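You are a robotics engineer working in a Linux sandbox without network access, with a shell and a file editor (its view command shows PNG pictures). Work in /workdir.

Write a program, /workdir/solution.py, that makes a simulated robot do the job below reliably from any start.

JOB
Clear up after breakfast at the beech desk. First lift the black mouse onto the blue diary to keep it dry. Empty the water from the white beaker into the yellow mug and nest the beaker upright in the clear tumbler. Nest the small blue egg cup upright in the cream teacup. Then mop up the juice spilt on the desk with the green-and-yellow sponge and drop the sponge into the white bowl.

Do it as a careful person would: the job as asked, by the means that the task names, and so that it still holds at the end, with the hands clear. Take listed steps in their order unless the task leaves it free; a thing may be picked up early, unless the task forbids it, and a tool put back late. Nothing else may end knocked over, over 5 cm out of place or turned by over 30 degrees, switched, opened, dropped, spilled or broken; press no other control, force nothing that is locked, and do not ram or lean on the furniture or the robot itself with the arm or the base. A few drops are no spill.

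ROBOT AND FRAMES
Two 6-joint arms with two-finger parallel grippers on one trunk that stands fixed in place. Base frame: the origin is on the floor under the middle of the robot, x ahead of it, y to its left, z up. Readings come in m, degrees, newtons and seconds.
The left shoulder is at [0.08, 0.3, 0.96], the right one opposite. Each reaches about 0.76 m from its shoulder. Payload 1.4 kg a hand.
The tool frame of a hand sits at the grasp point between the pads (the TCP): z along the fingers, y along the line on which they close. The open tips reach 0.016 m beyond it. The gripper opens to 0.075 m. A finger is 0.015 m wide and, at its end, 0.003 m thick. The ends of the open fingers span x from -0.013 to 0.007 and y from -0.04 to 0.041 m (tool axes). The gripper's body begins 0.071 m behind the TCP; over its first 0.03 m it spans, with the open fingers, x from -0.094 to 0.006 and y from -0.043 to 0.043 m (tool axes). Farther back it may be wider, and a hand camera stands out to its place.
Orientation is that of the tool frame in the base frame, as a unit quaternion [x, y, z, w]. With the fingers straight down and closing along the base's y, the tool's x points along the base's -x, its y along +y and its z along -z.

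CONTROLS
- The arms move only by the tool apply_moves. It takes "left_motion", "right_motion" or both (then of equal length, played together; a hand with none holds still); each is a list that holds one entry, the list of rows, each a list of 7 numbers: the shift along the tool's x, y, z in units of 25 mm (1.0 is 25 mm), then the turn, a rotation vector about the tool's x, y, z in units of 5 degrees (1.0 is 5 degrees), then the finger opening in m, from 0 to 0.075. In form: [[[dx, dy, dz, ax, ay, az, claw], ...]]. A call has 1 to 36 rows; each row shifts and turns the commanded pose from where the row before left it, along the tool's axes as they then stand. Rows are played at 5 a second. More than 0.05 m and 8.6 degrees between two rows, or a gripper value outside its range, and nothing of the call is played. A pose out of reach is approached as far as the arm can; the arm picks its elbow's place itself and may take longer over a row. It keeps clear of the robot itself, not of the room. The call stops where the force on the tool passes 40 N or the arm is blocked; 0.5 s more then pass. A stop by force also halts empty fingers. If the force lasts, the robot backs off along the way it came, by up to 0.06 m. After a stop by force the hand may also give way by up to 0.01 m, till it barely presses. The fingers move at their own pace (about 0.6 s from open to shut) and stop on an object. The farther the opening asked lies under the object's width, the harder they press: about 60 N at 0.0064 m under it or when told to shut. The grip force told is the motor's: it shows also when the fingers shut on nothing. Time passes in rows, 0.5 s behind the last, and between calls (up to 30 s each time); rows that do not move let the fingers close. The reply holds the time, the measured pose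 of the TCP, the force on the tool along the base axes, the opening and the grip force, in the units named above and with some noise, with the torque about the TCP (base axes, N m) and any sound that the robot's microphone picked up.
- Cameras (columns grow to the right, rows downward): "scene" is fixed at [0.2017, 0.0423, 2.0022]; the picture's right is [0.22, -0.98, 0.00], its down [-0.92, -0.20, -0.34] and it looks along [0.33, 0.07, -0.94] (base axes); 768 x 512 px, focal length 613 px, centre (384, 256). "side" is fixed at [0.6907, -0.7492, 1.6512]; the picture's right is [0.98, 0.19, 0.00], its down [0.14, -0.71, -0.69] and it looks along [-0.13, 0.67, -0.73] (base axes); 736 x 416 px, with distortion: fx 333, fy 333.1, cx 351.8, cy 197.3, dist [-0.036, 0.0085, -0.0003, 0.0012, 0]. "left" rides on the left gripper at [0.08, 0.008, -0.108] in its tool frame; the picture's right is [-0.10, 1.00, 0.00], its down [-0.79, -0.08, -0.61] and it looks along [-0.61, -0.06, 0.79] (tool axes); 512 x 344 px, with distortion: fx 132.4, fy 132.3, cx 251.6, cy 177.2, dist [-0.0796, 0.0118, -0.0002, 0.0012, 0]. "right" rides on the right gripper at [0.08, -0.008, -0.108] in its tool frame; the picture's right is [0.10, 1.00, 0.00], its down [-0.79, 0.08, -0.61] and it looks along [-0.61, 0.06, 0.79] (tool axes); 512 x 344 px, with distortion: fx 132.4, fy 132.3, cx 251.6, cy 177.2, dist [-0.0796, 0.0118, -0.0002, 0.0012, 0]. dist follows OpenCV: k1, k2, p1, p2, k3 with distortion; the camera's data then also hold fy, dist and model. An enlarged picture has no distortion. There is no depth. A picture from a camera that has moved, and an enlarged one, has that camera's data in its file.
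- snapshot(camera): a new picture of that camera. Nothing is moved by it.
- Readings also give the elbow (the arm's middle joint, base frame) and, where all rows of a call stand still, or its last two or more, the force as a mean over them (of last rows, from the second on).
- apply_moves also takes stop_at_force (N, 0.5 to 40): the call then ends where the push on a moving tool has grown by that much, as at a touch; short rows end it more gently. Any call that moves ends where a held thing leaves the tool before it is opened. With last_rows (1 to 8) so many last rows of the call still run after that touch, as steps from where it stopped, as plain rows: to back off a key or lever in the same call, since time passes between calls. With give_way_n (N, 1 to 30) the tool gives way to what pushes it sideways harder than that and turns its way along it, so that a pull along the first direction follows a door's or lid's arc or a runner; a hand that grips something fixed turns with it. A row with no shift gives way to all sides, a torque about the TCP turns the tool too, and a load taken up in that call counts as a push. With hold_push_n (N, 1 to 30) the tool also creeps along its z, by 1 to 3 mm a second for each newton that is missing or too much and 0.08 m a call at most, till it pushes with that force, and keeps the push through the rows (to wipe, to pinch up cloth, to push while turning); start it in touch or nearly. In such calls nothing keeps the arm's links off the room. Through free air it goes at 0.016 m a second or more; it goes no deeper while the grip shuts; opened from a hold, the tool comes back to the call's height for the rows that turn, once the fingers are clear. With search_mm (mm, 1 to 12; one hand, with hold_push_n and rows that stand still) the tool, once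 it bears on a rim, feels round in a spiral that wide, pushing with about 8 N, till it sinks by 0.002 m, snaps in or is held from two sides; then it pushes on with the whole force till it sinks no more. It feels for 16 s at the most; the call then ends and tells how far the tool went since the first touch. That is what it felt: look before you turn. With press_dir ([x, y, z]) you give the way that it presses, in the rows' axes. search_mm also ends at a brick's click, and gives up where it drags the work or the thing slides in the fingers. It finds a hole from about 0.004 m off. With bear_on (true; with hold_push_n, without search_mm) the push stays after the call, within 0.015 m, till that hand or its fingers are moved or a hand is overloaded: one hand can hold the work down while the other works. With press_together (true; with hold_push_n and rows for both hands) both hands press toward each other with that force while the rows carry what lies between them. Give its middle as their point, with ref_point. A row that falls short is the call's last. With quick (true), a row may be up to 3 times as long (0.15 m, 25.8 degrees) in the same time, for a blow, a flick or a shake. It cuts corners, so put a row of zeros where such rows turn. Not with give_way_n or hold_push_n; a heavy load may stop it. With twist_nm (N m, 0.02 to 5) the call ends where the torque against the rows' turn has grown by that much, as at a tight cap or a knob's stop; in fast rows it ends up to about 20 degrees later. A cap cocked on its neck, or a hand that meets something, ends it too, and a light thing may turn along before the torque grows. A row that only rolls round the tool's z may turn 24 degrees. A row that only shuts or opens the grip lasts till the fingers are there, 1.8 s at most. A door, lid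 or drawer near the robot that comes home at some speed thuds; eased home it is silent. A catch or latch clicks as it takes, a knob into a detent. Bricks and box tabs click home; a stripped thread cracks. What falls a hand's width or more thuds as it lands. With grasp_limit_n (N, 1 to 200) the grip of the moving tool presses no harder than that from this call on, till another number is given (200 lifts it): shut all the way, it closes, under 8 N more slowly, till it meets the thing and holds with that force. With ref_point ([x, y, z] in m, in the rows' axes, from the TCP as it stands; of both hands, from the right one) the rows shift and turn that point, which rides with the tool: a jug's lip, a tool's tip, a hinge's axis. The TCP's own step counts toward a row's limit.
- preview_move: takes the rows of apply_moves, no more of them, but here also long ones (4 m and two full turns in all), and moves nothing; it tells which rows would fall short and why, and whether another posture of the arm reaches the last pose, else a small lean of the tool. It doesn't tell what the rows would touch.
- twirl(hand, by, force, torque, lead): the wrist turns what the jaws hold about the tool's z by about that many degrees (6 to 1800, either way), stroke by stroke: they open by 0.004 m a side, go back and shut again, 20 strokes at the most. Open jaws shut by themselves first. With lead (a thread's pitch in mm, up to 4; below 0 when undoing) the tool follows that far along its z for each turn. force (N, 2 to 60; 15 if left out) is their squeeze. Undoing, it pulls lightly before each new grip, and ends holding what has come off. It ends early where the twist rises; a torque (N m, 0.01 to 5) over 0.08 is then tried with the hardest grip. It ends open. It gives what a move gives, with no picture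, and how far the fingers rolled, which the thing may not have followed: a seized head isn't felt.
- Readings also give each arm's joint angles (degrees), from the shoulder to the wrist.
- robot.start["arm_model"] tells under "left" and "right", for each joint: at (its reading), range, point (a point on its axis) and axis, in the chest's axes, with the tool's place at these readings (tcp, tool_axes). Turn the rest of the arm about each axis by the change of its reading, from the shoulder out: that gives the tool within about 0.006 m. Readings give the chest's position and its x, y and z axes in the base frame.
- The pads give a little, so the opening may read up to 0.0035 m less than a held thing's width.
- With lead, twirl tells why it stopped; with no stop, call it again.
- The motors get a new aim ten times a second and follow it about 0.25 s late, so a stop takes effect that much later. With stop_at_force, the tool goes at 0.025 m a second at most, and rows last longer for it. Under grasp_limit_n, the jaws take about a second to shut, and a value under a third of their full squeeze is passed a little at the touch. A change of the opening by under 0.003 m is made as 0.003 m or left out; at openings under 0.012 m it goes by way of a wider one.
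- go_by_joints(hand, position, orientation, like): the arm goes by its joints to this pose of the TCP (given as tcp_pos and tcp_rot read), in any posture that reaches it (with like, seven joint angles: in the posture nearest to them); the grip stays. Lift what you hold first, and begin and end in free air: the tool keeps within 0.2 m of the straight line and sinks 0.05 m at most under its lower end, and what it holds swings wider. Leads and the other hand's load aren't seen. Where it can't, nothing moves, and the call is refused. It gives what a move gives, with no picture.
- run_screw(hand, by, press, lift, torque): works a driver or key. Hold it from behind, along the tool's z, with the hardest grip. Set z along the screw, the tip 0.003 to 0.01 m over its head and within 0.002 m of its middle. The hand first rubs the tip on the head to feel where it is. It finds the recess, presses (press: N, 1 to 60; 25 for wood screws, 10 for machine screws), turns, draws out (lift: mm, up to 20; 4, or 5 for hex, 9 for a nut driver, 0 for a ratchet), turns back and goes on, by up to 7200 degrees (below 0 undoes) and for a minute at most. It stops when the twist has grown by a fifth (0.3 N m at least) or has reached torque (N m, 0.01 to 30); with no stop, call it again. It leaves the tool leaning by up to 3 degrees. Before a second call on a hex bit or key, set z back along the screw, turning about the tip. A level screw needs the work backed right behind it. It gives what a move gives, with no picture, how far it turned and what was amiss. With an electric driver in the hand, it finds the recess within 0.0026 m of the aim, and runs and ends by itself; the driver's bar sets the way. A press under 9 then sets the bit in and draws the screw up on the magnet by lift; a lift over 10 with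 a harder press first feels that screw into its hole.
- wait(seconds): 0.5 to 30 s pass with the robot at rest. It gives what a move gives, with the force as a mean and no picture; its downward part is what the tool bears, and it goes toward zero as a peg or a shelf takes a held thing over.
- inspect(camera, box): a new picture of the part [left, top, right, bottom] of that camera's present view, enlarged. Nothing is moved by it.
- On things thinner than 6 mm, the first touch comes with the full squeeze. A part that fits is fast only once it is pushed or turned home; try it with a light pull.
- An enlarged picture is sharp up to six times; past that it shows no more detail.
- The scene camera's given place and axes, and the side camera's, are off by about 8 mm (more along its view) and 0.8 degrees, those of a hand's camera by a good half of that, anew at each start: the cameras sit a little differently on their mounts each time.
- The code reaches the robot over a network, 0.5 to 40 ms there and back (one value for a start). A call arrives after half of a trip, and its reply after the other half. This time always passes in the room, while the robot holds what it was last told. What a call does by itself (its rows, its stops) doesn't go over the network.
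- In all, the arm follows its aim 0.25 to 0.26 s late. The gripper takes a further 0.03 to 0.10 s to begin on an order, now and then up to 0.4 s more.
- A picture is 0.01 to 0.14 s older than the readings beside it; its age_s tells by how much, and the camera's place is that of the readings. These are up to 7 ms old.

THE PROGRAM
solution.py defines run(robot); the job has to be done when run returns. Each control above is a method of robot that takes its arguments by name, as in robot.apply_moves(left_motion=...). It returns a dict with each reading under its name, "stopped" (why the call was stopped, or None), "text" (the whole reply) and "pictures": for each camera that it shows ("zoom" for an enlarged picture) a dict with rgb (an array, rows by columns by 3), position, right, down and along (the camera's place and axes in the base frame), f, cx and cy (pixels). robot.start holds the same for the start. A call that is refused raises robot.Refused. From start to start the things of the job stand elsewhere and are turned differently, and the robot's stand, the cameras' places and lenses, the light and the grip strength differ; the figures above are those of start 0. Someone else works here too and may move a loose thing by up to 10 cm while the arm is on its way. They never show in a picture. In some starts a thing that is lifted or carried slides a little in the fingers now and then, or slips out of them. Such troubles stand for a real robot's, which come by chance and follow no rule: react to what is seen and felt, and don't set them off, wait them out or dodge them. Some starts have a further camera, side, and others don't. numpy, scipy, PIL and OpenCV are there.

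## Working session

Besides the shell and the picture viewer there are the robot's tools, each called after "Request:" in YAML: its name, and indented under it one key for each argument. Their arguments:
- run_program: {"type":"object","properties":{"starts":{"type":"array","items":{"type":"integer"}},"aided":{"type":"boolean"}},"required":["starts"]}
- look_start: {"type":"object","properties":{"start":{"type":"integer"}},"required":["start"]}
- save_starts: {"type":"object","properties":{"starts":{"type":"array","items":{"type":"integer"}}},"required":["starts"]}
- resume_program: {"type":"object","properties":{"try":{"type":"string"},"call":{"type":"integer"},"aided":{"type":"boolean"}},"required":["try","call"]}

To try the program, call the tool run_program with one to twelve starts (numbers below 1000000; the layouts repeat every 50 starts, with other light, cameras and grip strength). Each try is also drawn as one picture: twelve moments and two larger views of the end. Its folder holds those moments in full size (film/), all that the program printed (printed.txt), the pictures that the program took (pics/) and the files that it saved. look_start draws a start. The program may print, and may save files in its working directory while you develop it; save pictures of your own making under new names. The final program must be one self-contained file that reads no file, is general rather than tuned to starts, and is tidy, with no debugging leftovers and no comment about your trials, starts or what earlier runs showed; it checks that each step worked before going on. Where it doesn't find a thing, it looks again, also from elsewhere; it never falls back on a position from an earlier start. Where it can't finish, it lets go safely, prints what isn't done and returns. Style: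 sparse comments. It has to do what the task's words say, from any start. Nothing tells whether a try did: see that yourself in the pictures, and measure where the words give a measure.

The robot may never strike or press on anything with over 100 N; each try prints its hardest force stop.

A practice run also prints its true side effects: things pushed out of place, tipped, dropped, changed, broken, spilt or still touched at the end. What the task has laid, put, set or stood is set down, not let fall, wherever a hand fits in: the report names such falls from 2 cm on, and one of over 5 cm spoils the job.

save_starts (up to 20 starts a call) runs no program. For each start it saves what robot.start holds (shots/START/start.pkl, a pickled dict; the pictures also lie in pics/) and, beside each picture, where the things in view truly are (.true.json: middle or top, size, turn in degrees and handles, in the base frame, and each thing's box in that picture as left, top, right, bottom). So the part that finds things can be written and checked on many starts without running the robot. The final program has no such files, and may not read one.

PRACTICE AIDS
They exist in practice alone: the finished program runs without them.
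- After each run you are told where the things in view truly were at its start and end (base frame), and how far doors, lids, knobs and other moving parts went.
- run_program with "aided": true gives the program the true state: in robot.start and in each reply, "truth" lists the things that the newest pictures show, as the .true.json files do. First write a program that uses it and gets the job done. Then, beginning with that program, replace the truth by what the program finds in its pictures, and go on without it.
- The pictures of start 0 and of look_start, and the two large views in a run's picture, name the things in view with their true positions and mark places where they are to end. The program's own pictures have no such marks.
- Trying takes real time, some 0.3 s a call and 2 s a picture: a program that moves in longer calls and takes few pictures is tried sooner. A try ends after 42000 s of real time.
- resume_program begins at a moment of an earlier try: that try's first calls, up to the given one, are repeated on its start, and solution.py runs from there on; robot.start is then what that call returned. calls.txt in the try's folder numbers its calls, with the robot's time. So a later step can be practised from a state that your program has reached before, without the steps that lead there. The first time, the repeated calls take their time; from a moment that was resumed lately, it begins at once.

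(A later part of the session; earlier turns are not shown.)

View /workdir/view/b.png

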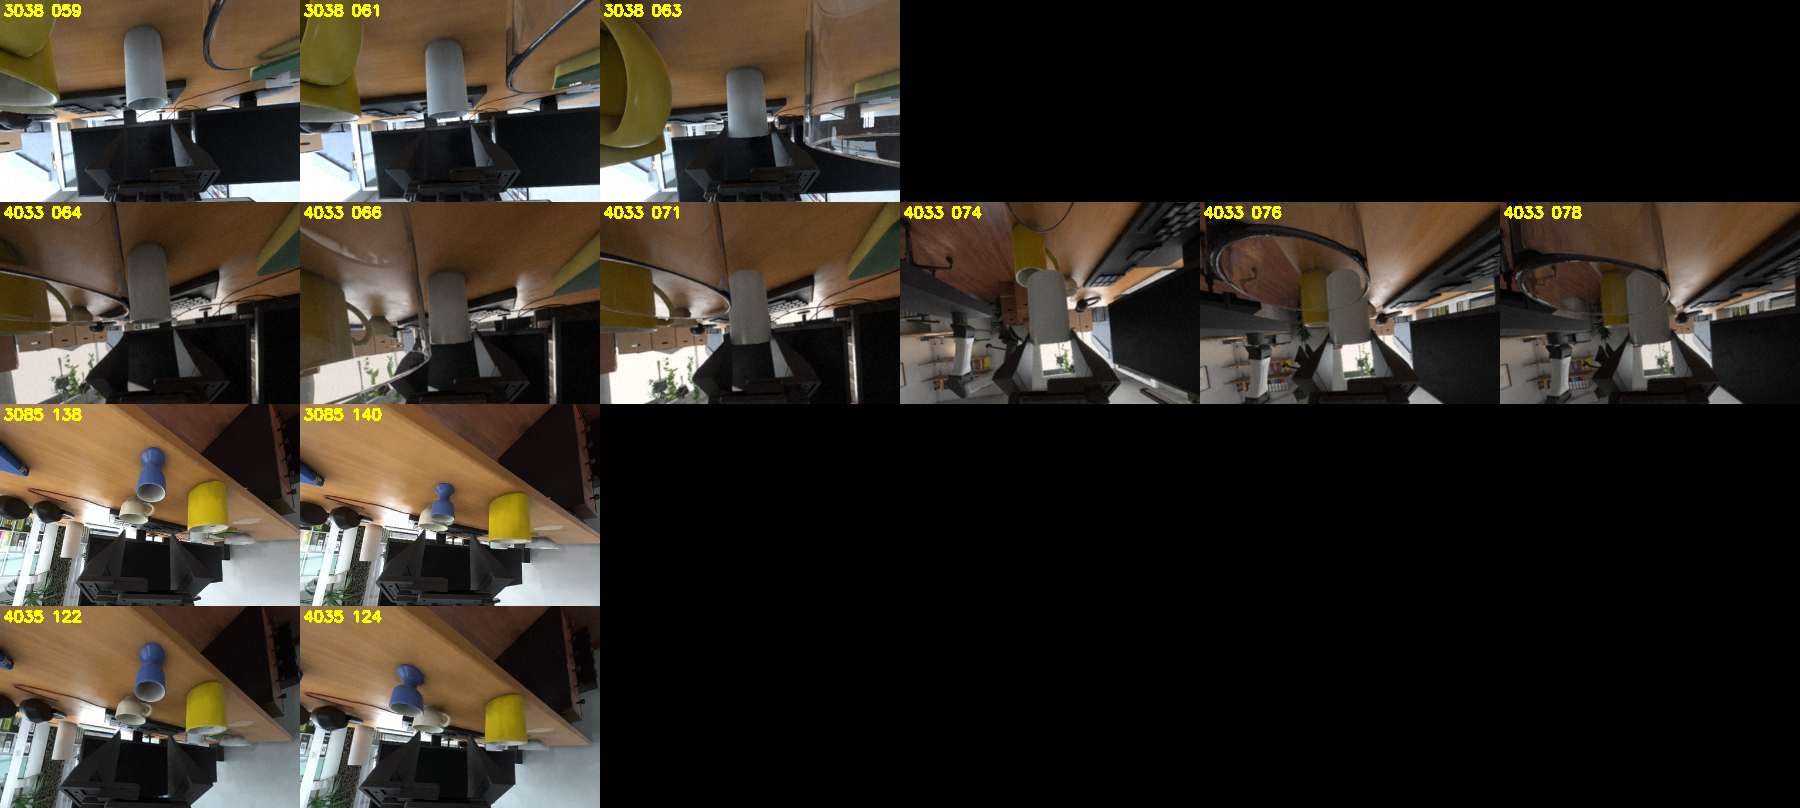

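```bash
cd /workdir && sed -n 57,96p runs/041_start3038/calls.txt | tr '\n' ';'; echo; ls runs/041_start3038/pics | grep -E '^0(6[3-9]|7[0-2]|8[0-9]|9[0-5]).*png' | tr '\n' ' '; echo; ls runs/041_start3038/film; echo "normal grasp (4033):"; sed -n 64,74p runs/042_start4033/calls.txt | tr '\n' ';'
```

```text
57 63.7 s apply_moves;58 67.2 s apply_moves;59 68.1 s apply_moves;60 69.7 s apply_moves;61 72.6 s apply_moves;62 72.6 s snapshot;63 72.6 s inspect;64 72.6 s inspect;65 72.6 s inspect;66 72.7 s inspect;67 72.7 s inspect;68 72.7 s inspect;69 79.9 s apply_moves;70 79.9 s inspect;71 81.4 s apply_moves;72 81.4 s inspect;73 83.1 s apply_moves;74 83.1 s inspect;75 84.2 s apply_moves;76 85.5 s apply_moves;77 87.7 s apply_moves;78 87.7 s inspect;79 95.0 s apply_moves;80 95.0 s inspect;81 97.5 s apply_moves;82 97.5 s inspect;83 98.8 s apply_moves;84 98.8 s inspect;85 100.8 s apply_moves;86 100.8 s inspect;87 108.7 s apply_moves;88 116.4 s apply_moves;89 122.3 s apply_moves;90 124.3 s wait;91 124.3 s inspect;92 128.3 s apply_moves;93 133.4 s apply_moves;94 133.4 s inspect;95 134.8 s apply_moves;96 134.8 s inspect;
063_zoom.png 072_scene.png 081_zoom.png 083_zoom.png 085_zoom.png 090_zoom.png 093_zoom.png 095_zoom.png 
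00_0s.png
01_18s.png
02_39s.png
03_58s.png
04_73s.png
05_95s.png
06_116s.png
07_141s.png
08_164s.png
09_203s.png
10_231s.png
11_254s.png
normal grasp (4033):
64 82.8 s apply_moves;65 82.9 s inspect;66 84.2 s apply_moves;67 84.2 s inspect;68 92.4 s apply_moves;69 97.7 s apply_moves;70 97.7 s snapshot;71 97.8 s inspect;72 97.8 s inspect;73 97.8 s inspect;74 97.9 s inspect;
```

```bash
cd /workdir && sed -n 44,62p runs/041_start3038/calls.txt | tr '\n' ';'; echo; python3 - <<'EOF'
import cv2,numpy as np
r='runs/041_start3038/'
ims=[cv2.resize(cv2.imread(r+f),(512,344)) for f in ('pics/063_zoom.png','film/03_58s.png','film/04_73s.png','pics/085_zoom.png','pics/090_zoom.png','film/05_95s.png')]
cv2.imwrite('view/b.png',np.vstack([np.hstack(ims[:3]),np.hstack(ims[3:])]))
EOF
```

```text
44 50.1 s inspect;45 50.1 s inspect;46 50.1 s inspect;47 50.1 s inspect;48 50.1 s inspect;49 50.2 s inspect;50 58.5 s apply_moves;51 58.5 s inspect;52 59.7 s apply_moves;53 59.7 s inspect;54 61.4 s apply_moves;55 61.4 s inspect;56 62.4 s apply_moves;57 63.7 s apply_moves;58 67.2 s apply_moves;59 68.1 s apply_moves;60 69.7 s apply_moves;61 72.6 s apply_moves;62 72.6 s snapshot;
```

View /workdir/view/b.png

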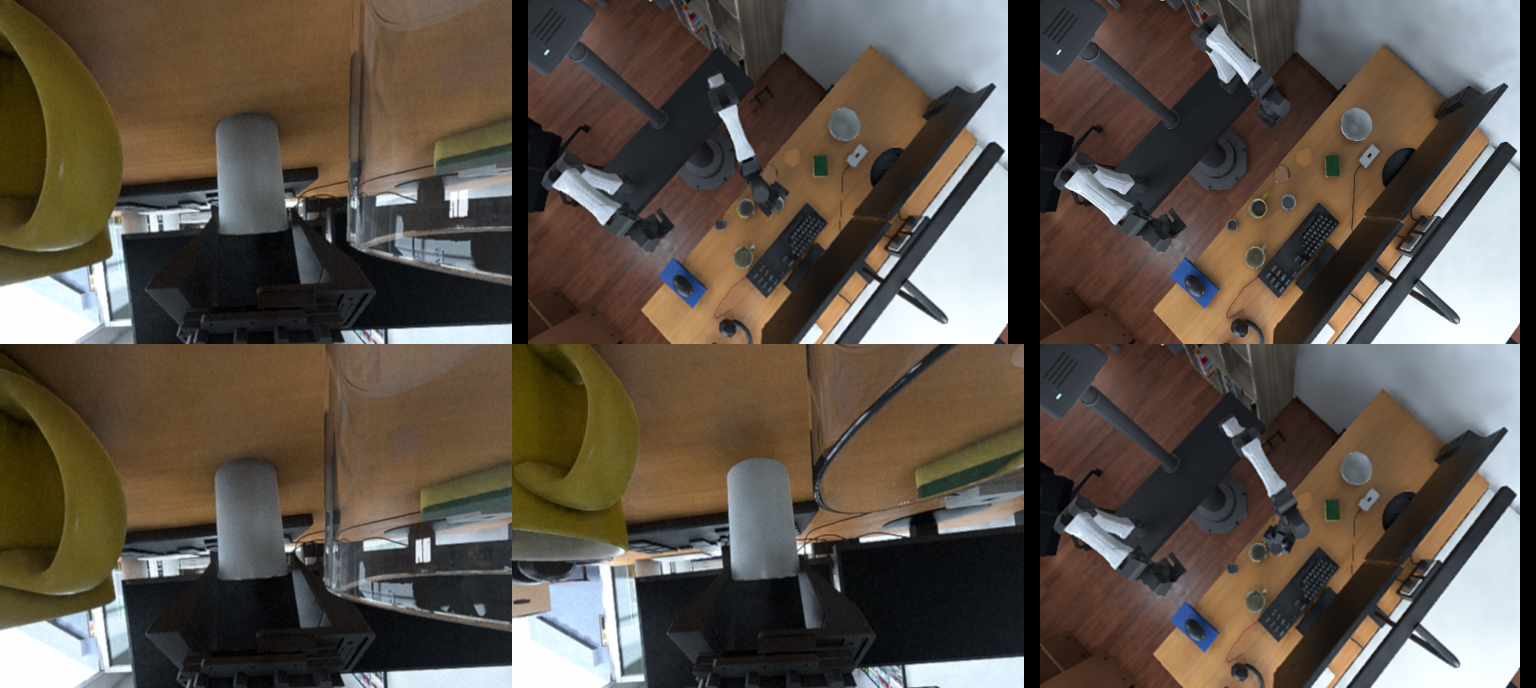

